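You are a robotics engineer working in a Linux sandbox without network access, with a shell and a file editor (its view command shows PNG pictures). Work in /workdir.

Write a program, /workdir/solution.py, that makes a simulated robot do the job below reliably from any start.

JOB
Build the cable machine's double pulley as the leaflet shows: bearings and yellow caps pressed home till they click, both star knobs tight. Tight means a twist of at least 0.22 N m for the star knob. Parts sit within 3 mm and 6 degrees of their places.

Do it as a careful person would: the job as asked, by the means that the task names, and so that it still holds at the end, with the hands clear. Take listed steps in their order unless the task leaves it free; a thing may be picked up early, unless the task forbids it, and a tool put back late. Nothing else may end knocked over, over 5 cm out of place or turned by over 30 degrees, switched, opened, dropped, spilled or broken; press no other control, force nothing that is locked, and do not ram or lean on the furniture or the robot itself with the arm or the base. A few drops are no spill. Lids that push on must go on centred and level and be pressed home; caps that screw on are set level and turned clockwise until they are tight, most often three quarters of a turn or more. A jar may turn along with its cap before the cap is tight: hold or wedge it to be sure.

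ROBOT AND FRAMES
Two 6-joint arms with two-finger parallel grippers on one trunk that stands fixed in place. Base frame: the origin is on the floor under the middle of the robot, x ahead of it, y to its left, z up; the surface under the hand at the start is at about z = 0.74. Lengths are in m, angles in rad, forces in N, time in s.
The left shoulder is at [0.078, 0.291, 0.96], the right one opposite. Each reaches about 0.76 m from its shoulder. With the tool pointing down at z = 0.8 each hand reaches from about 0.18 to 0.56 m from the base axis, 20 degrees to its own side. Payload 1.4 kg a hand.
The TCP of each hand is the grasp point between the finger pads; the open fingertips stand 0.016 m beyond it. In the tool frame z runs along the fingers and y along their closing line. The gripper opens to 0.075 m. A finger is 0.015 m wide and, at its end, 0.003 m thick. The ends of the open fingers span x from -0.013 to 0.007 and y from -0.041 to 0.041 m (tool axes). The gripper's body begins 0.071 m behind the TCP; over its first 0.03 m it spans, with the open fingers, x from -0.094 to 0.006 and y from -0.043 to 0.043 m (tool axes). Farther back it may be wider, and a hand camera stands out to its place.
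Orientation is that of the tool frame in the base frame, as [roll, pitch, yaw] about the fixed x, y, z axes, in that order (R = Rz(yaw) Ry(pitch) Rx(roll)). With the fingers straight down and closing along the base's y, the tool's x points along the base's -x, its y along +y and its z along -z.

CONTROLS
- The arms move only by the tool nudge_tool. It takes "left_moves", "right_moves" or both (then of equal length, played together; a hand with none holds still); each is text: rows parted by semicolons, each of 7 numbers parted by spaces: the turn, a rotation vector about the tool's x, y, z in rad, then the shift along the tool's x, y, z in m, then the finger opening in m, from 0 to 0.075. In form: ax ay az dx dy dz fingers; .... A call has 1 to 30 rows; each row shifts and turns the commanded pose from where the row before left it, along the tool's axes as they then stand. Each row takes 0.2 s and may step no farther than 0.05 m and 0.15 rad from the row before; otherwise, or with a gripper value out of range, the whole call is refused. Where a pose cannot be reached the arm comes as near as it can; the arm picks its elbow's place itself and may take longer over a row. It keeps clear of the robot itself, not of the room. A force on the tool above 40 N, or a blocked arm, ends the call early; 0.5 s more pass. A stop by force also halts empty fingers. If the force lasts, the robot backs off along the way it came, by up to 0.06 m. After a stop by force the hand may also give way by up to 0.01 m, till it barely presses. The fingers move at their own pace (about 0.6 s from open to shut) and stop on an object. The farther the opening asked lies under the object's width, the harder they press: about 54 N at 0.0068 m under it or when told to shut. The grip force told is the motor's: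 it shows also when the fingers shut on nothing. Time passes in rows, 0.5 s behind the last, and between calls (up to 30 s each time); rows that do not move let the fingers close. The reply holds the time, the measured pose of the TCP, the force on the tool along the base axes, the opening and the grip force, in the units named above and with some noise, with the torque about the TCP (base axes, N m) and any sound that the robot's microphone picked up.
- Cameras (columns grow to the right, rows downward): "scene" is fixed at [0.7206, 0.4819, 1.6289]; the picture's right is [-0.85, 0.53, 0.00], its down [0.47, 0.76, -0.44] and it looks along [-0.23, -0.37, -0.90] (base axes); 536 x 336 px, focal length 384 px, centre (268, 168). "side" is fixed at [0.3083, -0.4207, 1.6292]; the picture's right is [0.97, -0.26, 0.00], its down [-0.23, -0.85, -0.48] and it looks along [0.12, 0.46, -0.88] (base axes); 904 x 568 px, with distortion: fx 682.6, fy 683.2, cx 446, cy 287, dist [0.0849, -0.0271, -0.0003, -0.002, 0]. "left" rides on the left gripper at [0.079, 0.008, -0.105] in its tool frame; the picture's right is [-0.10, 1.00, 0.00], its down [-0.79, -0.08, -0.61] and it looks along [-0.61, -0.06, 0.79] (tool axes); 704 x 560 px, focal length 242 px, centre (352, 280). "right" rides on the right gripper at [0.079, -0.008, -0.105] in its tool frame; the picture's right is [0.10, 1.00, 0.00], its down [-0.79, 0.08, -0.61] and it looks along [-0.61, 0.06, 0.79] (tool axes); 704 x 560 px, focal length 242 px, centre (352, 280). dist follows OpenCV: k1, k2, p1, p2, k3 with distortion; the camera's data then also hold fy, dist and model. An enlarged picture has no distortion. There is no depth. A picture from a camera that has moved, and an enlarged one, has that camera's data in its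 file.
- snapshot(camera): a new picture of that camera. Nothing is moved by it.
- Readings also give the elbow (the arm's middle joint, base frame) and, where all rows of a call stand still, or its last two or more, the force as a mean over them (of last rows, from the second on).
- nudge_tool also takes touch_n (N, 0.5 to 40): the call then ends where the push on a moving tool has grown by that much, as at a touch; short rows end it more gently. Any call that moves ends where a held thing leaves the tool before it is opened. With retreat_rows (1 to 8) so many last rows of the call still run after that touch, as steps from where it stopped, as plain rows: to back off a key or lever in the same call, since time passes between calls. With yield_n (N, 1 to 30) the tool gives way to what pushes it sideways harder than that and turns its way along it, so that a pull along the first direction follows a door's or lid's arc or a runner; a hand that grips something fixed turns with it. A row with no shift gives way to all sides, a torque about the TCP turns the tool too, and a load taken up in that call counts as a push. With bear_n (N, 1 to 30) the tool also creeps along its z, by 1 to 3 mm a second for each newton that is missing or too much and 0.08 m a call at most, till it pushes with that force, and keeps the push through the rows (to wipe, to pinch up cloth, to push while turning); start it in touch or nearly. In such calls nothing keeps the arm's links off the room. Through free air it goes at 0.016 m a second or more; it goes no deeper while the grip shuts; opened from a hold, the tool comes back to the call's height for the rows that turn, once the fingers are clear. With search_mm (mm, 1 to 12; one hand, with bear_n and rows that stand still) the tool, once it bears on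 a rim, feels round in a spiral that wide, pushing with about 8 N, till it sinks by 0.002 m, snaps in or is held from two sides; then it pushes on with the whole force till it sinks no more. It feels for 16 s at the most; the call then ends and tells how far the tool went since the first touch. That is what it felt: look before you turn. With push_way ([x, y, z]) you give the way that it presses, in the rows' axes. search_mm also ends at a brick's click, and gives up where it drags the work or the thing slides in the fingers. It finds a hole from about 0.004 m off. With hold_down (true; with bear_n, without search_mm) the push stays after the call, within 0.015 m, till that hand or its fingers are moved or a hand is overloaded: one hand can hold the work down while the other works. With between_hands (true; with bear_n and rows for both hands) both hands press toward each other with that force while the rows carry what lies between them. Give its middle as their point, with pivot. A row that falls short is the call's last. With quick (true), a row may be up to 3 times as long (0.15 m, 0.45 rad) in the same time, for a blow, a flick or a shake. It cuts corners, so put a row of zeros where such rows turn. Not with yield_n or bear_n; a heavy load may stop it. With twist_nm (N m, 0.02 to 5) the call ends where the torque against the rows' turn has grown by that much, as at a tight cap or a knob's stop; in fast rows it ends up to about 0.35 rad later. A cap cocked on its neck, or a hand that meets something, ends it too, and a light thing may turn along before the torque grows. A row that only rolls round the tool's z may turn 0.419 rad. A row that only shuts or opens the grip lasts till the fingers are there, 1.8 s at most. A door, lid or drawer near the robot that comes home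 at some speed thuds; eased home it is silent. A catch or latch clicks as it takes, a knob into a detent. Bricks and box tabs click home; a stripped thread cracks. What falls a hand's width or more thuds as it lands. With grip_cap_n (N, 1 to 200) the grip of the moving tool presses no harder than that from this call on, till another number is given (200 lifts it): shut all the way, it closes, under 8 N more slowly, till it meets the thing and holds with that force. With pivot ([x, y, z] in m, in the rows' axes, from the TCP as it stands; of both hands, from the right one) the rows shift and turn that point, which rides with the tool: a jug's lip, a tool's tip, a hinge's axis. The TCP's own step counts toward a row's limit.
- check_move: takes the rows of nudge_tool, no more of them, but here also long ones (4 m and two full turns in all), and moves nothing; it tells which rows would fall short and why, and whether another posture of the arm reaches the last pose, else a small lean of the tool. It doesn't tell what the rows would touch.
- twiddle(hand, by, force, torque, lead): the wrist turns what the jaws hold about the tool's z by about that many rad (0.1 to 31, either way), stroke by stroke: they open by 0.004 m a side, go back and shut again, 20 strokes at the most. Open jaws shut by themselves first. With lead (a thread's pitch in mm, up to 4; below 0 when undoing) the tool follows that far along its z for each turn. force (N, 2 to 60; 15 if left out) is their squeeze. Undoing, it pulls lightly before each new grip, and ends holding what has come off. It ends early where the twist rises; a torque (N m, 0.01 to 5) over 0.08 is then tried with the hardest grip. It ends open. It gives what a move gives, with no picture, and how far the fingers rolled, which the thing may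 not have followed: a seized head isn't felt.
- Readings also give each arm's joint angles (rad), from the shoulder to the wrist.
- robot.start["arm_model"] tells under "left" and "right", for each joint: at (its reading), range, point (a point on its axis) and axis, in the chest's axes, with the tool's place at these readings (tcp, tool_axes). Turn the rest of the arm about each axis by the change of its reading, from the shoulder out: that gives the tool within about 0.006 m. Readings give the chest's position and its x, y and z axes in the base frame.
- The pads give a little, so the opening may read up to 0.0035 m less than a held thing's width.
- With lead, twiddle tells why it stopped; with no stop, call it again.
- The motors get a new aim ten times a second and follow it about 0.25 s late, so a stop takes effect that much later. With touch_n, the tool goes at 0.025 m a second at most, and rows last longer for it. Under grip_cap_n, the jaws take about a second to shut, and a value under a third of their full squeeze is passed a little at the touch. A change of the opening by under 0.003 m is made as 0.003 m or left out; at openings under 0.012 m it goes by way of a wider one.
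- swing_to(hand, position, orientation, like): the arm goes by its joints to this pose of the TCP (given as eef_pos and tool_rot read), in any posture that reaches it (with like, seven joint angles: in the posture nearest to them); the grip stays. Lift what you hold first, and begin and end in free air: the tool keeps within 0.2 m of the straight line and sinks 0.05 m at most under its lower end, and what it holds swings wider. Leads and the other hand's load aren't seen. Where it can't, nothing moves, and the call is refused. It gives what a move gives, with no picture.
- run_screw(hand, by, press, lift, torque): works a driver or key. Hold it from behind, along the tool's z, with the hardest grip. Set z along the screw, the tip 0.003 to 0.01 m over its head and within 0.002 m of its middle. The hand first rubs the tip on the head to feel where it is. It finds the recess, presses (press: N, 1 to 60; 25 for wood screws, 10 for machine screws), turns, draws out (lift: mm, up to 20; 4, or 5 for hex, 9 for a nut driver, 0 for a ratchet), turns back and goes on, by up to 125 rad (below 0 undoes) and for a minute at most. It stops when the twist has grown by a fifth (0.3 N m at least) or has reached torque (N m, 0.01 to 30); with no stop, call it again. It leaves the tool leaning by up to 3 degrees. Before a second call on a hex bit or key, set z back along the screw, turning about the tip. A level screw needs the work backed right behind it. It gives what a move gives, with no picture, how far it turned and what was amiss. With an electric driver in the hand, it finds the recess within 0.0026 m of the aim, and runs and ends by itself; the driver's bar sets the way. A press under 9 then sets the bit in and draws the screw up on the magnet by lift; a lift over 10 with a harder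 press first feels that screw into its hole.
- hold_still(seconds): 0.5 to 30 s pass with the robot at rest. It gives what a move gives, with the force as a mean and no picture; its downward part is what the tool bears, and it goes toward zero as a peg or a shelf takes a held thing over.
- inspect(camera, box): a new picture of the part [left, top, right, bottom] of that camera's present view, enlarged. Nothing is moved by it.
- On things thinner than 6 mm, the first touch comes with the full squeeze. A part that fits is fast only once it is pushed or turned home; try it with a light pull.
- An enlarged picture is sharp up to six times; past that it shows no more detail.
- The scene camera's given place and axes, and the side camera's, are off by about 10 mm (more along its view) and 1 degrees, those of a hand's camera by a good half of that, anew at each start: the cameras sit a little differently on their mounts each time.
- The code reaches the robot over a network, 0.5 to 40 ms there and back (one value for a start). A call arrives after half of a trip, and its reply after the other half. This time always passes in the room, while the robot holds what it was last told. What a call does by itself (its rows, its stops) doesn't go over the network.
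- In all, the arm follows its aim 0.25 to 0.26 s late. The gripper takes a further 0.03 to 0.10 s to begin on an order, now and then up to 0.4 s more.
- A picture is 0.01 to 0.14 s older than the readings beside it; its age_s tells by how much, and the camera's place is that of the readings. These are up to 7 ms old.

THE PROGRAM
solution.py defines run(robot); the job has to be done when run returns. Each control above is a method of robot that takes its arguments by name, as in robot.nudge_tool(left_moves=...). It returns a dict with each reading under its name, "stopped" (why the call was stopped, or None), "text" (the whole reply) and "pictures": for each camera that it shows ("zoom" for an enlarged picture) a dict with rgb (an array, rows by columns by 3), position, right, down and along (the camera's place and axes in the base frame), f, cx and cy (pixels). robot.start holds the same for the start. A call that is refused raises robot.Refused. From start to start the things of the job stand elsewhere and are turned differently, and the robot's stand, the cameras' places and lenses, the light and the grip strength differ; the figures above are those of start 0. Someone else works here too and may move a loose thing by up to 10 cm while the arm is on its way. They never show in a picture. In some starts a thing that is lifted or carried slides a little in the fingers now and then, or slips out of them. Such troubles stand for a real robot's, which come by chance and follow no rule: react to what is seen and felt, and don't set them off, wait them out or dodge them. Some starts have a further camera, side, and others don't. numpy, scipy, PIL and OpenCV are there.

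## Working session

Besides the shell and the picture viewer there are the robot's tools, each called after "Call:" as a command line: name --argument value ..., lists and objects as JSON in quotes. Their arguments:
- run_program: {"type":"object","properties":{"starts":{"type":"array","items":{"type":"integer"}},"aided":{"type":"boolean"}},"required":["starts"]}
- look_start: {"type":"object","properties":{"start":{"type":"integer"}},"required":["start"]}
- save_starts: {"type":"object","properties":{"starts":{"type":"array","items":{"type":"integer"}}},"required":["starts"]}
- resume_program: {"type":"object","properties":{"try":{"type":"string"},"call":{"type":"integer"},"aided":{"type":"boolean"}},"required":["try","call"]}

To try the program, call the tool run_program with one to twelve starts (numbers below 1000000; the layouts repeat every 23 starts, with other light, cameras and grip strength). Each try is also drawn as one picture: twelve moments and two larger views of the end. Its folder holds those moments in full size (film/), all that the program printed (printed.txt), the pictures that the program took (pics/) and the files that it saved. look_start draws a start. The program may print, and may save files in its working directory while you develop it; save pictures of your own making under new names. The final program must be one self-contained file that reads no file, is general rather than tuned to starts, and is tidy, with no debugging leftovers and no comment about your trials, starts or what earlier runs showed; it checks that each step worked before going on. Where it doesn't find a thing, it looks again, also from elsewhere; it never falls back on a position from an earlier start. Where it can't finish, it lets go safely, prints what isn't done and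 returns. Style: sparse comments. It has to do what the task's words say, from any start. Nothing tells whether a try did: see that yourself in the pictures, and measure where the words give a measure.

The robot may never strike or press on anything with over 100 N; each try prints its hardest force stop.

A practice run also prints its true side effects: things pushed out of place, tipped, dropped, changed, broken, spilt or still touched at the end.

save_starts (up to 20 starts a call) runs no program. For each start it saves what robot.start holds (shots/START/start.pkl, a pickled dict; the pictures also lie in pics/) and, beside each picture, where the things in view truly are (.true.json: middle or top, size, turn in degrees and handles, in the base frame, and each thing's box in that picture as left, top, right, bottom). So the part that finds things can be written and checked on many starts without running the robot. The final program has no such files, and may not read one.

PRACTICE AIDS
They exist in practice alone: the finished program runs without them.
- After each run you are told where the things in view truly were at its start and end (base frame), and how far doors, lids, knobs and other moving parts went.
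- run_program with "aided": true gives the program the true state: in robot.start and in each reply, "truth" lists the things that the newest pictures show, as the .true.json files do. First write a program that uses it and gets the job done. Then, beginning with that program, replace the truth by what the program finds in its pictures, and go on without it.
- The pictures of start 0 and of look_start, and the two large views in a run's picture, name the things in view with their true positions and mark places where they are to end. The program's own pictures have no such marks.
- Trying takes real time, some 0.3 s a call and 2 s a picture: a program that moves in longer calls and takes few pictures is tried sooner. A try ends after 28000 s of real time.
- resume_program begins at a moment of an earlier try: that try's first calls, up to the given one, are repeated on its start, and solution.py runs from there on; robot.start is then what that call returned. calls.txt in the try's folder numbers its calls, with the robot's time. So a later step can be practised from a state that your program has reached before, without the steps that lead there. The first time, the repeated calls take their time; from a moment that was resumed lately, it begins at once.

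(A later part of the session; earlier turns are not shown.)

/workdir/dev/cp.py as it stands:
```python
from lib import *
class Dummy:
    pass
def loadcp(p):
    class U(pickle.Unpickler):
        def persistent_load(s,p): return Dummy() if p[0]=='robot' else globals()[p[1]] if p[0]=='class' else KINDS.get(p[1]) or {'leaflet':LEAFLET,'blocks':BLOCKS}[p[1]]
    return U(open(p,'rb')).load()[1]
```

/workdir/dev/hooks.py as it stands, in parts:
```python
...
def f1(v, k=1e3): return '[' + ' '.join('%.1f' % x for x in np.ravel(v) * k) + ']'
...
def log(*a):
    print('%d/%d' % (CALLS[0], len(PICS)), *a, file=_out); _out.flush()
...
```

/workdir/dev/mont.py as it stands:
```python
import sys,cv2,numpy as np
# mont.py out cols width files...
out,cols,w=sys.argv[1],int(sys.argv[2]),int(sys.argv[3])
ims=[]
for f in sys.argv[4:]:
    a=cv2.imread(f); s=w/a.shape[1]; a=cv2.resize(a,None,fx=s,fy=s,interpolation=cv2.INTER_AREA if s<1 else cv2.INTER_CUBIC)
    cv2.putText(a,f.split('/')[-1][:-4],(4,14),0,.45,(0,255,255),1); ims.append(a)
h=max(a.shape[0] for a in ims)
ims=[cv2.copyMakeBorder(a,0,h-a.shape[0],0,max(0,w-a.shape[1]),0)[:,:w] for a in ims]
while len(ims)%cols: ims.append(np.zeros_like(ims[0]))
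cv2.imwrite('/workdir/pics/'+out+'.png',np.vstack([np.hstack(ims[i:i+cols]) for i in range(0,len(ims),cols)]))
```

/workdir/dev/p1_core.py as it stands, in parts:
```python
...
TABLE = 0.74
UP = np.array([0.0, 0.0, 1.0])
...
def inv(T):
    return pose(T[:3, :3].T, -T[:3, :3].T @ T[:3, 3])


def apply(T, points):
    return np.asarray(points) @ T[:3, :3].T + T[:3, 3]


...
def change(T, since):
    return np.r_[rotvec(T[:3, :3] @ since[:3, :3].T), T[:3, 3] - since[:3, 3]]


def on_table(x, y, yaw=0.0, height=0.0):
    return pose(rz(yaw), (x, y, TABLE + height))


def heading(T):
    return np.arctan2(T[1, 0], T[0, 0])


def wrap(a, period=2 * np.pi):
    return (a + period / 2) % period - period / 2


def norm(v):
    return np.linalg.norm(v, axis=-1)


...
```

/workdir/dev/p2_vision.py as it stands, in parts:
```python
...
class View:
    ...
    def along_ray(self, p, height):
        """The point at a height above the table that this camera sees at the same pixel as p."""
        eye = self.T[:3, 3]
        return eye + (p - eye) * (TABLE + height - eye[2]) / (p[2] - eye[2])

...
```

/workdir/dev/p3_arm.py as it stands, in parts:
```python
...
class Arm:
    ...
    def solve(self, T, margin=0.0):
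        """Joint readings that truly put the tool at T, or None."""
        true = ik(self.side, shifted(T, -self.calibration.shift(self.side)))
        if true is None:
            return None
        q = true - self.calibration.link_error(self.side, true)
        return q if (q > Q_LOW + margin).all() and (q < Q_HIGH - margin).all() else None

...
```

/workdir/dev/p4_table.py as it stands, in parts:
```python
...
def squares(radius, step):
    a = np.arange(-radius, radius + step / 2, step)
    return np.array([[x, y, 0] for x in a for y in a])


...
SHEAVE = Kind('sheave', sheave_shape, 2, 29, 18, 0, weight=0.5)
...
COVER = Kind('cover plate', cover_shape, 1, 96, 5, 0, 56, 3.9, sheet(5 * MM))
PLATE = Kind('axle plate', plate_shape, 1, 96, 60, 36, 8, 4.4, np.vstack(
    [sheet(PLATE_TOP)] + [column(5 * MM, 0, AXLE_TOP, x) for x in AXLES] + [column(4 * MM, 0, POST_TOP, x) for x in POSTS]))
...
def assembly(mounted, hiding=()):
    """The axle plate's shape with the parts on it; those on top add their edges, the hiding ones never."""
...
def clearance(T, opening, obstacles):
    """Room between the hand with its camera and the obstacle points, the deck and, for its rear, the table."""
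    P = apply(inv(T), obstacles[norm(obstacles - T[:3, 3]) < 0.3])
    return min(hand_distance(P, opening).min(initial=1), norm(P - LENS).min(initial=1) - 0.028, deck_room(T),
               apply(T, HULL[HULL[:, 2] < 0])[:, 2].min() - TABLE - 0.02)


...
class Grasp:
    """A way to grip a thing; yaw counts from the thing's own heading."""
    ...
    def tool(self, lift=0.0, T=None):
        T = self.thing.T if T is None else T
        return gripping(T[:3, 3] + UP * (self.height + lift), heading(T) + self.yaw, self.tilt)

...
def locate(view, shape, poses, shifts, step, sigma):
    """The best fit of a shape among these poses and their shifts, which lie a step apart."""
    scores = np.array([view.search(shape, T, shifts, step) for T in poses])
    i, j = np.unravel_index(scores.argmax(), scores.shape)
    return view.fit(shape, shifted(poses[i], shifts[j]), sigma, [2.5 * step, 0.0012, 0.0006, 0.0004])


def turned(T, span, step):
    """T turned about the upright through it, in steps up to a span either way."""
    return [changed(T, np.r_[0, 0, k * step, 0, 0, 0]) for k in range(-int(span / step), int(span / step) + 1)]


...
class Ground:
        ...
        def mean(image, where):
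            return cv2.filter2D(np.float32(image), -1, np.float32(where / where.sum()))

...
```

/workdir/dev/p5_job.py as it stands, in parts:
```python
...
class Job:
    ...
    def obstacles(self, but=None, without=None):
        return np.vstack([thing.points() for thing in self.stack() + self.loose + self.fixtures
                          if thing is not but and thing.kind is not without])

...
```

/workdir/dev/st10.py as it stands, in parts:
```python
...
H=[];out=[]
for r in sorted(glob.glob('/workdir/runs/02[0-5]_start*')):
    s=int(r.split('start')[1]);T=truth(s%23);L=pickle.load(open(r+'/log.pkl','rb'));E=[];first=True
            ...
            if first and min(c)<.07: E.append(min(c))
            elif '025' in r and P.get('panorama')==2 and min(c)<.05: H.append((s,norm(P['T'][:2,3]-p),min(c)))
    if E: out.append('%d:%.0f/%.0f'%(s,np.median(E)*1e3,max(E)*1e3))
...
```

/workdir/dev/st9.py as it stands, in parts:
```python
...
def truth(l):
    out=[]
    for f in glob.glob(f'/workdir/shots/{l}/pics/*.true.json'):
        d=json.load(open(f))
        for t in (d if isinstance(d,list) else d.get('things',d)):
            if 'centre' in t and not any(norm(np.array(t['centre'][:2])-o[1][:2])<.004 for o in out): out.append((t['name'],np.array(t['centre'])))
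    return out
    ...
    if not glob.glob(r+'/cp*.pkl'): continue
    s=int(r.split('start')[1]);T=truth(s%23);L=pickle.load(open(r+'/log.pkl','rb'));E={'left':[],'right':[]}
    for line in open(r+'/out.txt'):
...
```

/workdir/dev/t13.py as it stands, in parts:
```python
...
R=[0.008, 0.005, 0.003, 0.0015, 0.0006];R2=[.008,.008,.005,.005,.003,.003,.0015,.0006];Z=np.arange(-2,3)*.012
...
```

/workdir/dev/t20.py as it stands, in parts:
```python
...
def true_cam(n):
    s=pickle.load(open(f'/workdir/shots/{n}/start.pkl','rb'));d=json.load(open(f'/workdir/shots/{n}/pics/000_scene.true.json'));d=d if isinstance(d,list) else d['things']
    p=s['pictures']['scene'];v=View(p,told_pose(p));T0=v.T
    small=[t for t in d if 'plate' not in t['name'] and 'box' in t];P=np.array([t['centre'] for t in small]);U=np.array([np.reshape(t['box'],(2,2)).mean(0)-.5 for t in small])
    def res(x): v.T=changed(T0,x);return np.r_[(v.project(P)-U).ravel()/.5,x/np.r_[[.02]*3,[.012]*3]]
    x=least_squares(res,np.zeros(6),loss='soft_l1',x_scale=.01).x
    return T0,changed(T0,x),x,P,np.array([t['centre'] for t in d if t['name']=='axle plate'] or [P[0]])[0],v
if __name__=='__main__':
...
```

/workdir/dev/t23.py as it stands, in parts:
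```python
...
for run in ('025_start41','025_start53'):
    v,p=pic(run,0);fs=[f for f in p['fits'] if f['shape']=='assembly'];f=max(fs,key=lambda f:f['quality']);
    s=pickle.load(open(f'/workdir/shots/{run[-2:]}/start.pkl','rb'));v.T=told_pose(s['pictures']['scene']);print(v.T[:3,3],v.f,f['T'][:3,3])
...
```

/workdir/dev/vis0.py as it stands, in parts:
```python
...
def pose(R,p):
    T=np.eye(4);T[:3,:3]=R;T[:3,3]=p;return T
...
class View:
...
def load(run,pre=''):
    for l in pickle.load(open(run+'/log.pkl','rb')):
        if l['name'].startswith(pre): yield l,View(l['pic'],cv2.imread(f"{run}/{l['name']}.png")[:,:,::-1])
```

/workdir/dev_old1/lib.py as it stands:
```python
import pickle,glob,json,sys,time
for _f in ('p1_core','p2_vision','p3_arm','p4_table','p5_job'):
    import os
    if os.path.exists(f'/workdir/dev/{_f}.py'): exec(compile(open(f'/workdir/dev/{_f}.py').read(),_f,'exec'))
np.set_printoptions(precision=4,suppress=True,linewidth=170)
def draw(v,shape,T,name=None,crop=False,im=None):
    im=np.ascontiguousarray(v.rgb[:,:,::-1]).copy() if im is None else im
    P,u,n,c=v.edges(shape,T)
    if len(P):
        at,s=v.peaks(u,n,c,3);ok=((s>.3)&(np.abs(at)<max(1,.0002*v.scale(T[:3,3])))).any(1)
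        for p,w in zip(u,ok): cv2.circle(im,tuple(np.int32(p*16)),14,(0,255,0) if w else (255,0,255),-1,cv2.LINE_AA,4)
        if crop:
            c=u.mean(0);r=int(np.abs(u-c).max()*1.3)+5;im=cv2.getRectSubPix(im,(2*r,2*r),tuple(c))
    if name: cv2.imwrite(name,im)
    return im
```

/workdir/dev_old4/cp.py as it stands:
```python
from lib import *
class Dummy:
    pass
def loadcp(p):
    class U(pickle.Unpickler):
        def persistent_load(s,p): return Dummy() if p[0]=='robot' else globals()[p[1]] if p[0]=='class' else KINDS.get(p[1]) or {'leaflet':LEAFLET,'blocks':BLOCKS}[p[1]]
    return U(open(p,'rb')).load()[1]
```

View /workdir/pics/m.png

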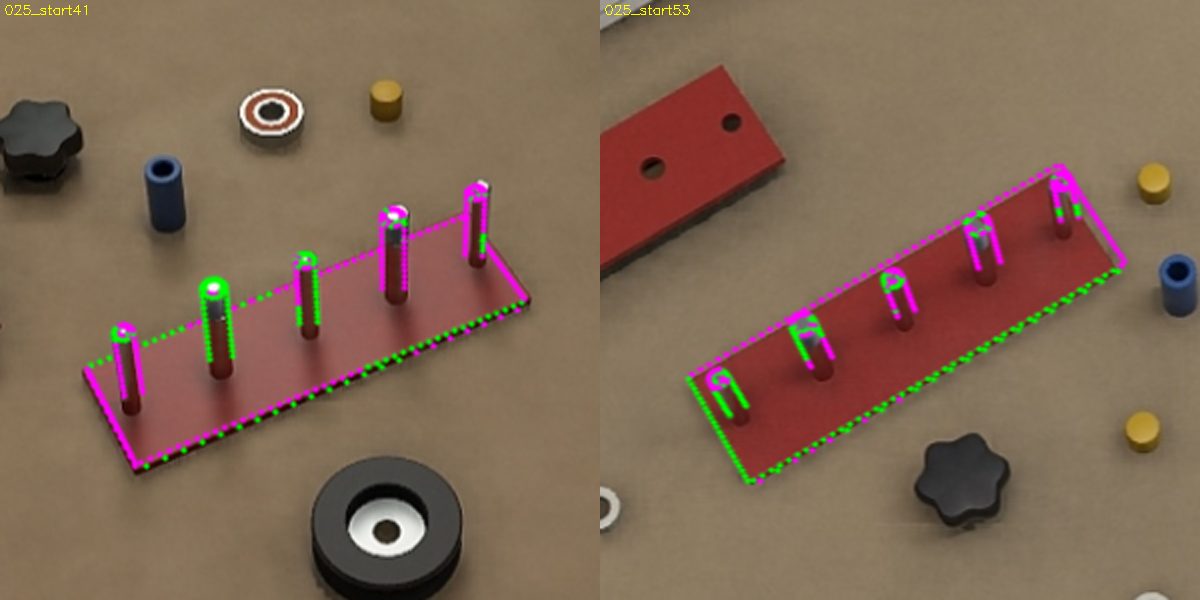

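```bash
cd /workdir/dev; cp -r /workdir/dev /workdir/dev_old6; cat > t24.py <<'E'
from st9 import *
seen=set();R=[]
for r in sorted(glob.glob('/workdir/runs/019_start*')+glob.glob('/workdir/runs/02[0-5]_start*'))[::-1]:
    s=int(r.split('start')[1])
    if s in seen: continue
    seen.add(s);run=r.split('/')[-1];T=truth(s%23);L=pickle.load(open(r+'/log.pkl','rb'))
    v,p=pic(run,0,L);v.T=v.T.copy()
    pl=[c for n,c in T if n=='axle plate'][0]*[1,1,0]+TABLE*UP
    fs=[f for f in p['fits'] if f['shape'] in('assembly','plate_shape') and norm(f['T'][:3,3]-pl)<.06]
    hs=[f for q in L['PICS'][1:12] if not q.get('panorama') for f in q['fits'] if f['shape']=='assembly' and f['quality']>.68 and norm(f['T'][:3,3]-pl)<.04]
    if not fs or not hs: print(s,'none');continue
    f=max(fs,key=lambda f:f['quality']);yaw=heading(f['T'])+wrap(heading(hs[-1]['T'])-heading(f['T']),np.pi);P=on_table(*pl[:2],yaw)
    pts=[(g['T'][:3,3],[c for n,c in T if g['shape'].split('_')[0] in n]) for g in p['fits'] if g['quality']>.6 and g['shape'].split('_')[0] in('spacer','sheave','bearing','sleeve','knob')]
    def err(C):
        w=View.__new__(View);w.T=C@v.T
        e=[min(norm(c[:2]-w.along_ray(apply(C,x),0)[:2]) for c in cs) for x,cs in pts if cs];e=[x for x in e if x<.05];return '%2.0f/%2.0f'%(np.median(e)*1e3,max(e)*1e3),max(e)
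    line='%3d old q%.2f %s'%(s,f['quality'],err(pose(p=(P-f['T'])[:3,3]*[1,1,0]))[0]);row=[err(pose(p=(P-f['T'])[:3,3]*[1,1,0]))[1]]
    for lean in (.003,.01):
        m=locate(v,assembly([]),turned(on_table(*f['T'][:2,3],heading(f['T'])),.03,.025),squares(.006,.002),.002,[lean,lean,.3,.03,.03,.02])
        a,b=err(pose(p=(P-m.T)[:3,3])),err(P@inv(m.T));row+=[a[1],b[1]]
        line+=' | q%.2f z%+3.0f shift %s full %s'%(m.quality,(m.T[2,3]-TABLE)*1e3,a[0],b[0])
    R.append(row);print(line,f1(change(m.T,P)[:3]))
print(f1(np.mean(R,0)),f1(np.max(R,0)))
E
python3 t24.py
```

```text
67 none
 60 old q0.86 43/48 | q0.10 z -1 shift 39/47 full 39/46 | q0.10 z -4 shift 38/47 full 39/48 [-1.4 -1.3 13.7]
 53 old q0.45  4/14 | q0.24 z -4 shift 11/15 full 15/34 | q0.25 z -3 shift 11/15 full 15/34 [1.5 -0.5 71.5]
 50 old q0.76 17/22 | q0.31 z -6 shift 11/15 full  8/13 | q0.32 z -5 shift 11/15 full  8/13 [-1.1 1.2 26.4]
 41 old q0.40  8/26 | q0.78 z+17 shift  4/15 full  3/15 | q0.83 z+17 shift  3/15 full  3/11 [-6.3 3.0 -15.6]
 40 old q0.60 18/25 | q0.26 z -3 shift 10/15 full 18/23 | q0.27 z -4 shift 11/15 full 18/23 [0.1 2.4 -45.9]
 45 old q0.67 18/24 | q0.24 z +3 shift 10/15 full 14/19 | q0.24 z +3 shift 10/15 full 14/19 [-0.3 -0.1 26.1]
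 44 old q0.56  9/22 | q0.79 z+16 shift  3/ 8 full  9/15 | q0.81 z+14 shift  3/ 9 full  8/16 [-7.9 -0.8 48.4]
42 none
 37 old q0.72  7/ 8 | q0.83 z-18 shift  4/ 6 full  4/ 7 | q0.84 z-18 shift  4/ 6 full  4/ 6 [0.9 -1.1 -9.5]
 36 old q0.84 20/20 | q0.66 z-13 shift  7/10 full  7/10 | q0.66 z-15 shift  7/10 full  7/11 [-3.4 -3.2 -3.6]
 35 old q0.78 31/33 | q0.18 z -0 shift 29/31 full 33/42 | q0.19 z -0 shift 29/31 full 33/42 [-0.5 -0.1 -38.3]
22 none
 21 old q0.80 35/39 | q0.17 z +5 shift 37/42 full 37/39 | q0.17 z +6 shift 37/42 full 37/39 [0.5 0.6 -24.6]
 20 old q0.90 26/29 | q0.34 z-12 shift 31/36 full 30/35 | q0.34 z-11 shift 31/36 full 30/35 [1.4 -1.0 1.9]
19 none
 18 old q0.77 14/19 | q0.21 z +6 shift  9/12 full  9/19 | q0.22 z +6 shift  9/12 full  9/19 [-0.0 0.3 54.8]
 17 old q0.86 10/14 | q0.86 z +2 shift  2/ 3 full  1/ 1 | q0.86 z +2 shift  2/ 3 full  1/ 1 [-0.7 -1.5 -9.4]
 16 old q0.78 23/24 | q0.23 z -6 shift 11/12 full  9/13 | q0.23 z -6 shift 11/12 full  9/12 [-1.9 -0.1 6.6]
 15 old q0.77 37/38 | q0.07 z -5 shift 29/31 full 28/38 | q0.08 z -4 shift 29/30 full 28/36 [-0.5 -0.0 22.1]
14 none
 13 old q0.65 16/21 | q0.39 z-16 shift 10/13 full 11/12 | q0.39 z-16 shift 10/13 full 11/12 [0.6 -1.3 3.4]
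 12 old q0.79 45/48 | q0.14 z +3 shift 45/50 full 47/50 | q0.14 z +3 shift 45/49 full 47/50 [0.2 0.0 -25.8]
 56 old q0.85  5/ 7 | q0.80 z -1 shift  5/ 7 full  6/ 7 | q0.81 z -1 shift  5/ 7 full  6/ 7 [0.0 1.7 9.8]
54 none
 32 old q0.82 27/29 | q0.15 z +1 shift 32/34 full 33/34 | q0.16 z +2 shift 32/34 full 33/33 [0.4 0.2 -4.6]
 24 old q0.79 20/22 | q0.27 z-11 shift 27/29 full 27/29 | q0.27 z-11 shift 27/29 full 27/29 [0.1 0.6 1.2]
  9 old q0.75 31/35 | q0.13 z +1 shift 30/35 full 32/48 | q0.12 z +1 shift 30/35 full 32/48 [0.2 0.3 41.0]
  6 old q0.69  6/10 | q0.84 z-16 shift  2/ 3 full  3/ 6 | q0.85 z-16 shift  2/ 3 full  3/ 6 [-0.5 -5.0 18.7]
  5 old q0.71 12/18 | q0.30 z -8 shift 13/21 full 14/23 | q0.29 z -8 shift 13/21 full 14/23 [-0.8 -0.5 8.6]
 33 old q0.51 45/45 | q0.27 z +1 shift 42/42 full 30/30 | q0.27 z +1 shift 42/42 full 30/30 [-0.1 0.4 -104.5]
31 none
 30 old q0.69 42/45 | q0.03 z +1 shift 43/46 full 33/49 | q0.03 z +1 shift 43/46 full 33/49 [-0.0 0.0 -39.8]
 27 old q0.60 12/22 | q0.19 z+12 shift 11/15 full 12/13 | q0.18 z+12 shift 11/15 full 12/13 [1.2 0.3 17.4]
 26 old q0.69 23/26 | q0.11 z -1 shift 26/30 full 23/39 | q0.13 z -2 shift 26/30 full 24/39 [0.1 -0.2 -37.4]
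 25 old q0.66 26/28 | q0.19 z -2 shift 17/19 full 14/29 | q0.19 z -2 shift 17/19 full 14/29 [0.1 0.2 -28.7]
11 none
  1 old q0.80  3/ 6 | q0.79 z +1 shift 10/11 full  9/16 | q0.80 z +1 shift 10/11 full  9/16 [0.0 -1.4 15.8]
  0 old q0.78 13/15 | q0.90 z-12 shift 11/12 full 14/17 | q0.91 z-12 shift 11/12 full 14/17 [1.0 2.0 -28.7]
  8 old q0.85 24/26 | q0.09 z +3 shift 31/32 full 30/34 | q0.10 z +2 shift 31/32 full 30/33 [-0.2 0.9 -10.8]
  7 old q0.81 12/15 | q0.32 z +2 shift 21/24 full 21/23 | q0.32 z +2 shift 21/24 full 22/23 [0.8 -0.5 -10.2]
  4 old q0.78 17/21 | q0.32 z-13 shift  5/10 full  6/ 7 | q0.34 z-13 shift  5/10 full  6/ 7 [0.3 -3.5 -9.8]
  3 old q0.85 11/15 | q0.39 z-10 shift  8/13 full  8/14 | q0.39 z-10 shift  8/13 full  8/14 [-0.8 0.5 17.0]
  2 old q0.56  8/12 | q0.82 z-18 shift  5/10 full  4/ 6 | q0.82 z-19 shift  5/10 full  4/ 6 [0.4 1.5 -15.7]
 10 old q0.68 23/26 | q0.39 z-24 shift 32/39 full 32/39 | q0.39 z-23 shift 32/39 full 32/39 [0.8 2.3 -3.5]
[24.2 21.9 24.1 21.9 24.1] [48.1 50.0 49.6 49.5 49.7]
```

```bash
cd /workdir/dev; cat > t24.py <<'E'
from st9 import *
seen=set();R=[]
def true_plate(l):
    for f in glob.glob(f'/workdir/shots/{l}/pics/*.true.json'):
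        for t in json.load(open(f))['things']:
            if t['name']=='axle plate': return on_table(*t['centre'][:2],np.radians(t['yaw']))
for r in sorted(glob.glob('/workdir/runs/019_start*')+glob.glob('/workdir/runs/02[0-5]_start*'))[::-1]:
    s=int(r.split('start')[1])
    if s in seen: continue
    seen.add(s);run=r.split('/')[-1];T=truth(s%23);L=pickle.load(open(r+'/log.pkl','rb'))
    v,p=pic(run,0,L);v.T=v.T.copy();P=true_plate(s%23)
    pts=[(g['T'][:3,3],[c for n,c in T if g['shape'].split('_')[0] in n]) for g in p['fits'] if g['quality']>.6 and g['shape'].split('_')[0] in('spacer','sheave','bearing','sleeve','knob')]
    def err(C):
        w=View.__new__(View);w.T=C@v.T
        e=[min(norm(c[:2]-w.along_ray(apply(C,x),0)[:2]) for c in cs) for x,cs in pts if cs];e=[x for x in e if x<.05] or [0];return '%2.0f/%2.0f'%(np.median(e)*1e3,max(e)*1e3),max(e)
    line='%3d'%s;row=[]
    for lean in (.003,.012):
        m=locate(v,assembly([]),turned(P,.06,.025),squares(.06,.002),.002,[lean,lean,.3,.03,.03,.02])
        a,b=err(pose(p=(P-m.T)[:3,3])),err(P@inv(m.T));row+=[a[1],b[1]]
        line+=' | q%.2f z%+3.0f shift %s full %s'%(m.quality,(m.T[2,3]-TABLE)*1e3,a[0],b[0])
    R.append(row);print(line,f1(change(m.T,P)[:3]))
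print(f1(np.mean(R,0)),f1(np.max(R,0)))
E
python3 t24.py
```

```text
 67 | q0.80 z-12 shift  0/ 0 full  0/ 0 | q0.82 z-13 shift  0/ 0 full  0/ 0 [2.6 6.0 -0.1]
 60 | q0.84 z -4 shift  7/15 full  4/ 6 | q0.84 z -4 shift  7/15 full  4/ 6 [1.3 -1.7 -33.8]
 53 | q0.74 z-24 shift 38/41 full 38/40 | q0.76 z-25 shift 38/40 full 38/39 [6.6 -1.3 -0.9]
 50 | q0.76 z -5 shift  3/ 7 full  1/ 3 | q0.76 z -6 shift  3/ 7 full  1/ 3 [0.4 2.8 17.6]
 41 | q0.78 z+17 shift  4/15 full  4/15 | q0.85 z+17 shift  3/14 full  2/ 8 [-10.3 3.6 -0.6]
 40 | q0.76 z+16 shift  6/ 7 full  5/ 7 | q0.81 z+19 shift  5/ 6 full  5/ 7 [6.6 -3.0 4.3]
 45 | q0.80 z+12 shift  2/ 3 full  2/ 5 | q0.80 z+12 shift  2/ 3 full  2/ 5 [0.8 0.0 7.4]
 44 | q0.75 z+15 shift  4/ 9 full  3/ 8 | q0.80 z+14 shift  3/ 9 full  3/ 8 [-9.1 -1.4 0.9]
 42 | q0.54 z +6 shift  0/ 0 full  0/ 0 | q0.56 z +5 shift  0/ 0 full  0/ 0 [3.6 0.9 34.4]
 37 | q0.83 z-18 shift  4/ 6 full  4/ 6 | q0.84 z-17 shift  4/ 6 full  4/ 6 [1.1 -1.5 -1.6]
 36 | q0.83 z -5 shift  5/ 7 full  6/ 9 | q0.87 z -6 shift  6/ 7 full  6/ 9 [-6.4 -5.3 -12.5]
 35 | q0.77 z -4 shift 13/15 full 13/16 | q0.79 z -4 shift 13/16 full 13/16 [-0.4 -3.3 -1.7]
 22 | q0.72 z +5 shift  0/ 0 full  0/ 0 | q0.77 z +6 shift  0/ 0 full  0/ 0 [5.4 -4.8 -2.0]
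 21 | q0.80 z -9 shift  5/ 9 full  4/ 7 | q0.85 z-10 shift  5/ 9 full  5/ 7 [-4.7 3.1 -27.9]
 20 | q0.88 z -6 shift  3/ 6 full  4/ 6 | q0.88 z -7 shift  3/ 7 full  4/ 6 [-3.8 -3.6 -4.3]
 19 | q0.80 z-18 shift  0/ 0 full  0/ 0 | q0.82 z-17 shift  0/ 0 full  0/ 0 [-4.2 6.5 2.0]
 18 | q0.86 z -6 shift  5/11 full  4/10 | q0.87 z -6 shift  5/10 full  3/ 7 [12.2 -1.2 43.3]
 17 | q0.85 z +2 shift  2/ 3 full  1/ 2 | q0.86 z +2 shift  2/ 3 full  1/ 2 [-0.8 -1.7 -5.6]
 16 | q0.79 z -7 shift  2/ 3 full  2/ 4 | q0.83 z -7 shift  2/ 3 full  2/ 3 [-4.3 -4.5 5.1]
 15 | q0.73 z -2 shift  3/ 4 full  2/ 5 | q0.79 z -3 shift  3/ 4 full  2/ 5 [-0.9 -10.8 9.9]
 14 | q0.71 z -8 shift  0/ 0 full  0/ 0 | q0.70 z -8 shift  0/ 0 full  0/ 0 [-0.5 0.3 -6.5]
 13 | q0.78 z-14 shift  8/14 full  8/13 | q0.83 z-13 shift  8/13 full  8/13 [-10.8 3.1 2.2]
 12 | q0.78 z -3 shift  4/10 full  3/ 7 | q0.82 z -4 shift  4/10 full  2/ 7 [-7.9 0.4 -20.5]
 56 | q0.80 z -1 shift  5/ 7 full  5/ 7 | q0.81 z -1 shift  5/ 7 full  5/ 7 [-0.0 2.2 1.9]
 54 | q0.25 z -1 shift  0/ 0 full  0/ 0 | q0.25 z -1 shift  0/ 0 full  0/ 0 [-0.1 -0.3 23.9]
 32 | q0.82 z +4 shift  1/ 3 full  1/ 3 | q0.85 z +4 shift  1/ 3 full  1/ 3 [-7.6 5.0 -9.4]
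 24 | q0.84 z-14 shift  7/ 9 full  8/12 | q0.84 z-14 shift  7/ 9 full  8/12 [-6.2 -3.1 -15.6]
  9 | q0.74 z -4 shift 10/16 full  9/11 | q0.80 z -4 shift 10/16 full 10/11 [8.4 -4.0 -14.6]
  6 | q0.84 z-16 shift  2/ 3 full  1/ 3 | q0.87 z-17 shift  2/ 4 full  1/ 4 [-1.4 -6.5 9.2]
  5 | q0.86 z+15 shift  6/ 9 full  6/ 9 | q0.87 z+13 shift  6/ 9 full  6/ 8 [4.9 -4.4 -0.1]
 33 | q0.51 z +5 shift  9/18 full 14/26 | q0.60 z+11 shift  7/14 full  6/14 [-6.7 5.2 -12.8]
 31 | q0.40 z +1 shift 21/21 full 21/21 | q0.39 z +1 shift 21/21 full 21/21 [1.0 -3.1 -1.6]
 30 | q0.73 z +5 shift 12/14 full 12/14 | q0.77 z +4 shift 12/14 full 12/15 [-7.1 -3.3 -3.3]
 27 | q0.66 z+11 shift 17/22 full 15/17 | q0.76 z+11 shift 17/22 full 15/16 [2.4 13.4 19.0]
 26 | q0.77 z+11 shift  2/ 4 full  2/ 3 | q0.79 z+11 shift  2/ 4 full  2/ 3 [4.8 1.8 2.1]
 25 | q0.76 z-23 shift  5/ 6 full  5/ 9 | q0.77 z-23 shift  5/ 6 full  5/ 9 [1.0 -1.4 15.1]
 11 | q0.10 z +2 shift  0/ 0 full  0/ 0 | q0.10 z +2 shift  0/ 0 full  0/ 0 [0.4 0.4 49.5]
  1 | q0.79 z +1 shift 10/11 full 11/12 | q0.79 z +1 shift 10/11 full 11/12 [0.2 -1.8 -5.6]
  0 | q0.90 z-12 shift 11/12 full 11/12 | q0.91 z-12 shift 11/12 full 11/12 [1.1 2.4 0.1]
  8 | q0.86 z -3 shift  4/10 full  4/10 | q0.86 z -3 shift  4/10 full  3/ 9 [2.5 1.1 0.9]
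  7 | q0.84 z -5 shift 11/12 full 10/13 | q0.85 z -5 shift 10/12 full 10/13 [1.4 7.4 -12.8]
  4 | q0.85 z-15 shift  4/ 8 full  4/ 6 | q0.89 z-14 shift  4/ 7 full  4/ 6 [-4.4 7.4 -7.6]
  3 | q0.86 z +6 shift  1/ 2 full  2/ 4 | q0.88 z +6 shift  1/ 2 full  2/ 4 [-3.3 -1.0 -6.2]
  2 | q0.82 z-18 shift  5/10 full  5/ 8 | q0.82 z-19 shift  6/10 full  5/ 8 [0.6 2.1 -7.0]
 10 | q0.68 z -5 shift 10/13 full  9/11 | q0.74 z -8 shift 10/12 full  9/11 [8.3 1.2 -13.4]
[8.8 8.5 8.7 7.8] [40.7 40.2 40.5 39.3]
```

```bash
cd /workdir/dev; cat t16.py; grep -n "thing\|FAILED\|PICK\|SURVEY\|leaflet" ../runs/025_start53/out.txt | cut -c1-140 | sed -n 1,36p; ls ../runs/025_start53/cp*; grep -n "FAILED" -B3 ../runs/025_start40/out.txt | cut -c1-140 | head -14
```

```text
# far picks with the true places, for every layout
from st9 import *
NAMES = {'axle spacer': SPACER, 'cable sheave': SHEAVE, 'ball bearing': BEARING, 'guard sleeve': SLEEVE, 'star knob': KNOB, 'post cap': CAP, 'cover plate': COVER, 'axle plate': PLATE}
for r in ['023_start44','023_start37','022_start18','022_start17','023_start35','022_start20','022_start16']:
    cps=sorted(glob.glob(f'/workdir/runs/{r}/cp*.pkl'));job=loadcp(cps[0]);T=truth(int(r.split('start')[1])%23)
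    job.calibration=Calibration();job.setbacks=Counter();job.random=np.random.default_rng(0)
    for a in job.arms: a.calibration=job.calibration
    for th in job.loose:
        c=[c for n,c in T if NAMES[n] is th.kind and norm(c[:2]-th.T[:2,3])<.05]
        if c:
            if th.kind is COVER:
                for fx in job.fixtures: fx.T[:2,3]+=c[0][:2]-th.T[:2,3]
            th.T[:2,3]=c[0][:2]
    order=[SPACER,SHEAVE,BEARING,SLEEVE,COVER,KNOB,CAP];every=job.loose
    for th in every:
        d=min(norm((th.T[:3,3]-s)[:2]) for s in SHOULDER.values())
        if d<.65: continue
        job.loose=[o for o in every if order.index(o.kind)>=order.index(th.kind)]
        g=sorted(sum((job.grasps(arm,th,FAR_TILTS)[:4] for arm in job.arms),[]),key=lambda g:g[0])
        ob=job.obstacles(th)
        print(r,th.kind.name,'%.0f'%(d*1e3),' | '.join('%s %.0f c%.1f q%.2f r%.0f%s'%(gr.arm.side[0],np.degrees(gr.tilt),c,gr.arm.solve(gr.tool())[2],1e3*clearance(gr.tool(),gr.gape,ob),'' if np.isfinite(gr.landing().cost(ob[:0],on_table(.5,.3*SIGN[gr.arm.side],-gr.yaw))) else ' NOLAND') for c,gr in g[:4]))
26:13/1 SURVEY 0 {'cover plate': 1, 'cap': 1}
41:32/7 SURVEY 1 {'cover plate': 1}
49:53/13    leaflet [-3.5 -0.8 -1569.1 54.3 -6.0 -14.1] q 0.60 n 37
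50:53/13 SURVEY 2 {}
52:53/13 PICK axle plate left yaw -63 tilt 28 [561.6 55.4 740.2]
62:72/16 PICK spacer left yaw -15 tilt 20 [446.5 215.5 740.0]
63:75/17 thing spacer q 0.98 n 96 [0.2 -0.8 -0.8 14.8 -26.6 -0.6] [461.3 188.8 739.4]
64:77/18 thing spacer q 0.99 n 96 [0.9 1.0 1.2 0.3 -2.2 -0.3] [461.5 186.7 739.1]
84:110/24 PICK spacer left yaw 0 tilt 20 [546.7 235.6 740.0]
85:113/25 thing spacer q 0.99 n 97 [0.1 -0.7 -2.0 17.2 -24.9 -1.1] [563.9 210.7 738.9]
86:115/26 thing spacer q 0.99 n 96 [1.3 1.4 1.0 -0.2 -3.0 0.4] [563.7 207.6 739.3]
104:144/31 PICK sheave left yaw 0 tilt 20 [431.3 312.3 740.0]
105:147/32 thing sheave q 0.82 n 126 [1.1 0.6 95.3 13.1 -23.6 -3.0] [444.4 288.8 737.0]
106:149/33 thing sheave q 0.80 n 121 [2.6 0.2 -1.9 2.5 -1.7 -1.5] [446.9 287.1 735.5]
126:176/39 thing sheave q 0.82 n 119 [3.2 0.3 -0.1 23.9 -22.9 -1.4] [749.8 319.2 738.6]
127:176/39 FAILED there is no way to move the sheave ['mount', 'fetch', 'bring', 'carry']
152:190/41 SURVEY 0 {'sheave': 1, 'cap': 1}
153:196/42 SURVEY 1 {'sheave': 1, 'cap': 1}
155:204/43 SURVEY 2 {'sheave': 1, 'cap': 1}
157:212/44 SURVEY 3 {'sheave': 1, 'cap': 1}
159:220/45 SURVEY 4 {'sheave': 1, 'cap': 1}
160:228/46 SURVEY 5 {'sheave': 1, 'cap': 1}
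163:228/46 SURVEY faint {'sheave': 1}
165:228/46 FAILED no sheave can be fetched ['mount', 'fetch']
189:240/48 SURVEY 0 {'sheave': 1, 'cap': 1}
190:246/49 SURVEY 1 {'sheave': 1, 'cap': 1}
192:254/50 SURVEY 2 {'sheave': 1, 'cap': 1}
193:262/51 SURVEY 3 {'sheave': 1, 'cap': 1}
195:270/52 SURVEY 4 {'sheave': 1, 'cap': 1}
196:278/53 SURVEY 5 {'sheave': 1, 'cap': 1}
198:278/53 SURVEY faint {'sheave': 1}
200:278/53 FAILED no sheave can be fetched ['mount', 'fetch']
228:290/55 SURVEY 0 {'sheave': 1, 'cap': 1}
229:296/56 SURVEY 1 {'sheave': 1, 'cap': 1}
231:304/57 SURVEY 2 {'sheave': 1}
232:312/58 SURVEY 3 {'sheave': 1}
../runs/025_start53/cp0072.pkl
../runs/025_start53/cp0110.pkl
../runs/025_start53/cp0144.pkl
../runs/025_start53/cp0173.pkl
../runs/025_start53/cp0228.pkl
../runs/025_start53/cp0278.pkl
../runs/025_start53/cp0328.pkl
../runs/025_start53/cp0378.pkl
../runs/025_start53/cp0428.pkl
../runs/025_start53/cp0478.pkl
../runs/025_start53/cp0533.pkl
94-147/31 at [-2.7 1.4 1.8]
95-149/31 grip w 57.1 f 55
96-150/31    ! stopped in row 5 (left hand): the held thing left the tool; the commanded pose is now the measured one
97:150/31 FAILED stopped in row 5 (left hand): the held thing left the tool; the commanded pose is now the measured one ['mount', 'thread', 
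--
246-364/76 PICK spacer left yaw 0 tilt 48 [685.7 49.6 744.5]
247-367/77 thing spacer q 0.86 n 84 [-1.3 -0.8 -3.2 -0.3 2.0 -2.9] [685.5 51.6 741.6]
248-369/78 thing spacer q 0.18 n 17 [16.9 17.0 -0.4 -5.6 -6.1 12.4] [679.8 45.5 754.0]
249:369/78 FAILED the spacer is not where it was ['mount', 'fetch', 'bring', 'carry', 'pick', 'measure', 'see_thing']
--
273-425/85    cand spacer [551.6 -812.8] r 0.13 q 0.47 n 46
274-425/85 SURVEY faint {'spacer': 1}
275-425/85 CHECKPOINT 7 sim 656 real 694 cpu 55
276:425/85 FAILED no spacer can be fetched ['mount', 'fetch']
```

```bash
cd /workdir/dev; cat > t25.py <<'E'
from cp import *
job=loadcp('/workdir/runs/025_start53/cp0173.pkl');th=[t for t in job.loose if t.kind is SHEAVE][0];th.T[:3,3]=[.7498,.3192,.7386];arm=job.arms[0];ob=job.obstacles(th)
for h in (0,.004,.008):
  for t in range(42,58,2):
    g=Grasp(arm,th,0,np.radians(t));g.height=h;lo,hi=g.tool(),g.tool(.035)
    q,q2=arm.solve(lo,-1),arm.solve(hi,-1)
    print(h,t,None if q is None else q[1:4],None if q2 is None else q2[1:4],'table %.1f'%(1e3*clearance(lo,g.gape,ob[:0])),'room %.1f %.1f'%(1e3*clearance(lo,g.gape,ob),1e3*clearance(hi,g.gape,ob)))
print([(t.kind.name,t.T[:2,3].round(2).tolist()) for t in job.loose+job.fixtures if norm(t.T[:2,3]-th.T[:2,3])<.3])
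E
python3 t25.py
```

```text
0 42 None None table 12.8 room 2.9 6.9
0 44 None None table 11.7 room 3.0 6.7
0 46 None None table 10.6 room 3.1 6.8
0 48 [1.4279 0.5757 0.2732] [1.3674 0.559  0.3504] table 5.6 room 3.1 7.0
0 50 [1.374  0.7093 0.1586] [1.3069 0.7041 0.2308] table 0.5 room 0.5 7.2
0 52 [1.3377 0.8087 0.0606] [1.2664 0.8102 0.1304] table -4.7 room -4.7 7.4
0 54 [ 1.3112  0.8897 -0.0287] [1.2365 0.8963 0.0393] table -9.9 room -9.9 7.5
0 56 [ 1.2914  0.9584 -0.1126] [ 1.2137  0.9695 -0.0459] table -15.0 room -15.0 7.6
0.004 42 None None table 16.8 room 3.3 9.3
0.004 44 None None table 15.7 room 3.4 9.4
0.004 46 None None table 14.6 room 3.4 9.6
0.004 48 [1.4195 0.5767 0.2805] [1.3624 0.5531 0.3612] table 9.6 room 3.4 9.7
0.004 50 [1.3653 0.7108 0.1657] [1.3006 0.7009 0.2404] table 4.5 room 3.4 9.8
0.004 52 [1.3287 0.8106 0.0677] [1.2594 0.8081 0.1395] table -0.7 room -0.7 9.8
0.004 54 [ 1.3019  0.892  -0.0217] [1.2289 0.8951 0.0481] table -5.9 room -5.9 9.9
0.004 56 [ 1.2819  0.9611 -0.1057] [ 1.2056  0.969  -0.0374] table -11.0 room -11.0 9.9
0.008 42 None None table 20.8 room 3.4 12.3
0.008 44 None None table 19.7 room 3.4 12.3
0.008 46 None None table 18.6 room 3.4 12.4
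0.008 48 [1.4115 0.577  0.2882] [1.3579 0.5464 0.3725] table 13.6 room 3.4 12.4
0.008 50 [1.3569 0.7118 0.1732] [1.2945 0.697  0.2503] table 8.5 room 3.4 12.3
0.008 52 [1.3199 0.8121 0.075 ] [1.2525 0.8056 0.1488] table 3.3 room 3.3 12.3
0.008 54 [ 1.2928  0.8939 -0.0146] [1.2215 0.8935 0.0571] table -1.9 room -1.9 12.2
0.008 56 [ 1.2725  0.9634 -0.0986] [ 1.1978  0.9681 -0.0287] table -7.0 room -7.0 12.1
[('sheave', [0.75, 0.32]), ('bearing', [0.49, 0.44]), ('bearing', [0.55, 0.51]), ('spacer', [0.65, 0.31]), ('cover plate', [0.68, 0.15]), ('leaflet', [0.74, 0.14])]
```

```bash
cd /workdir/runs; grep -H -m1 "leaflet" 019*/out.txt 02*/out.txt | sed 's/\/out.txt:/ /; s/_start/ /; s/ *leaflet//' | awk '{print $2%23, $2, $3, $7,$8,$9,$11,$13}' | sort -n | uniq | paste - - | column -t
```

```text
bash: column: command not found
```

```bash
cd /workdir/runs; grep -H -m1 "leaflet" 019*/out.txt 02*/out.txt | sed 's/\/out.txt:/ /; s/_start/ /; s/ *leaflet//' | awk '{print $2%23, $2, $3, $7,$8,$9,$11,$13}' | sort -n | uniq | paste - - ; cd ../dev; python3 sh.py 025_start53 1 1300 0r
```

```text
0 0 26/6 57.6 -66.9 -13.1] 0.97 117	0 0 26/6 57.6 -67.1 -13.1] 0.97 117
1 1 24/6 59.3 -10.8 -14.9] 0.97 107	1 24 30/8 58.5 -13.1 -14.1] 0.78 90
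2 2 26/6 62.6 -7.4 -12.7] 0.94 106	2 25 26/6 62.1 -7.0 -13.7] 0.98 118
3 26 26/6 101.5 28.3 -15.0] 0.94 113	3 3 26/6 102.7 35.9 -13.7] 0.94 113
4 27 30/8 122.3 158.4 -13.6] 0.97 91	4 4 26/6 125.0 147.6 -13.3] 1.00 119
4 50 26/6 123.8 157.6 -14.6] 0.99 100	5 5 30/8 42.2 74.8 -13.4] 0.80 96
5 5 30/8 43.8 73.2 -13.4] 0.80 96	6 6 26/6 64.0 -58.5 -14.0] 0.79 85
7 30 26/6 84.9 -128.4 -14.0] 0.78 90	7 53 53/13 54.3 -6.0 -14.1] 0.60 37
7 7 26/6 78.7 -125.9 -15.3] 0.97 116	8 31 34/7 97.9 -19.5 -13.3] 0.93 97
8 54 32/7 106.2 -38.5 -14.0] 0.87 80	8 8 26/6 92.1 -24.1 -13.4] 0.85 102
9 32 26/6 65.9 -31.0 -14.4] 0.96 114	9 9 26/6 65.9 -29.4 -14.5] 0.97 100
10 10 24/6 91.9 -27.6 -13.3] 0.80 94	10 33 32/7 98.2 -23.4 -13.7] 0.90 57
10 56 26/6 92.9 -30.1 -15.4] 0.94 113	11 11 34/7 146.2 -7.7 -14.1] 1.00 52
11 11 34/7 146.9 -8.8 -14.0] 1.00 51	12 12 30/8 115.7 -3.4 -14.0] 0.16 3
12 35 26/6 70.0 0.3 -14.5] 0.98 106	13 13 26/6 107.3 8.0 -13.1] 0.88 94
13 36 26/6 112.2 -1.7 -14.3] 0.92 109	14 14 61/17 55.6 -83.8 -12.8] 0.56 52
14 37 26/6 59.2 -75.9 -14.8] 0.89 107	14 60 26/6 54.9 -78.6 -13.3] 1.00 115
15 15 26/6 102.1 -83.9 -13.5] 0.94 103	16 16 26/6 124.1 -25.1 -15.0] 0.97 104
17 17 26/6 93.2 -23.5 -14.6] 0.98 92	17 40 26/6 99.4 -26.6 -13.5] 0.80 95
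18 18 26/6 84.2 30.5 -13.8] 1.00 120	18 41 32/7 86.7 32.3 -14.3] 0.94 76
19 42 53/13 131.4 -10.2 -13.9] 1.00 65	20 20 26/6 114.4 77.4 -13.6] 0.99 99
21 21 30/8 118.9 -14.0 -14.0] 0.78 90	21 44 32/7 126.2 -11.0 -13.5] 0.95 87
22 45 26/6 53.2 -12.0 -12.9] 0.96 112	
```

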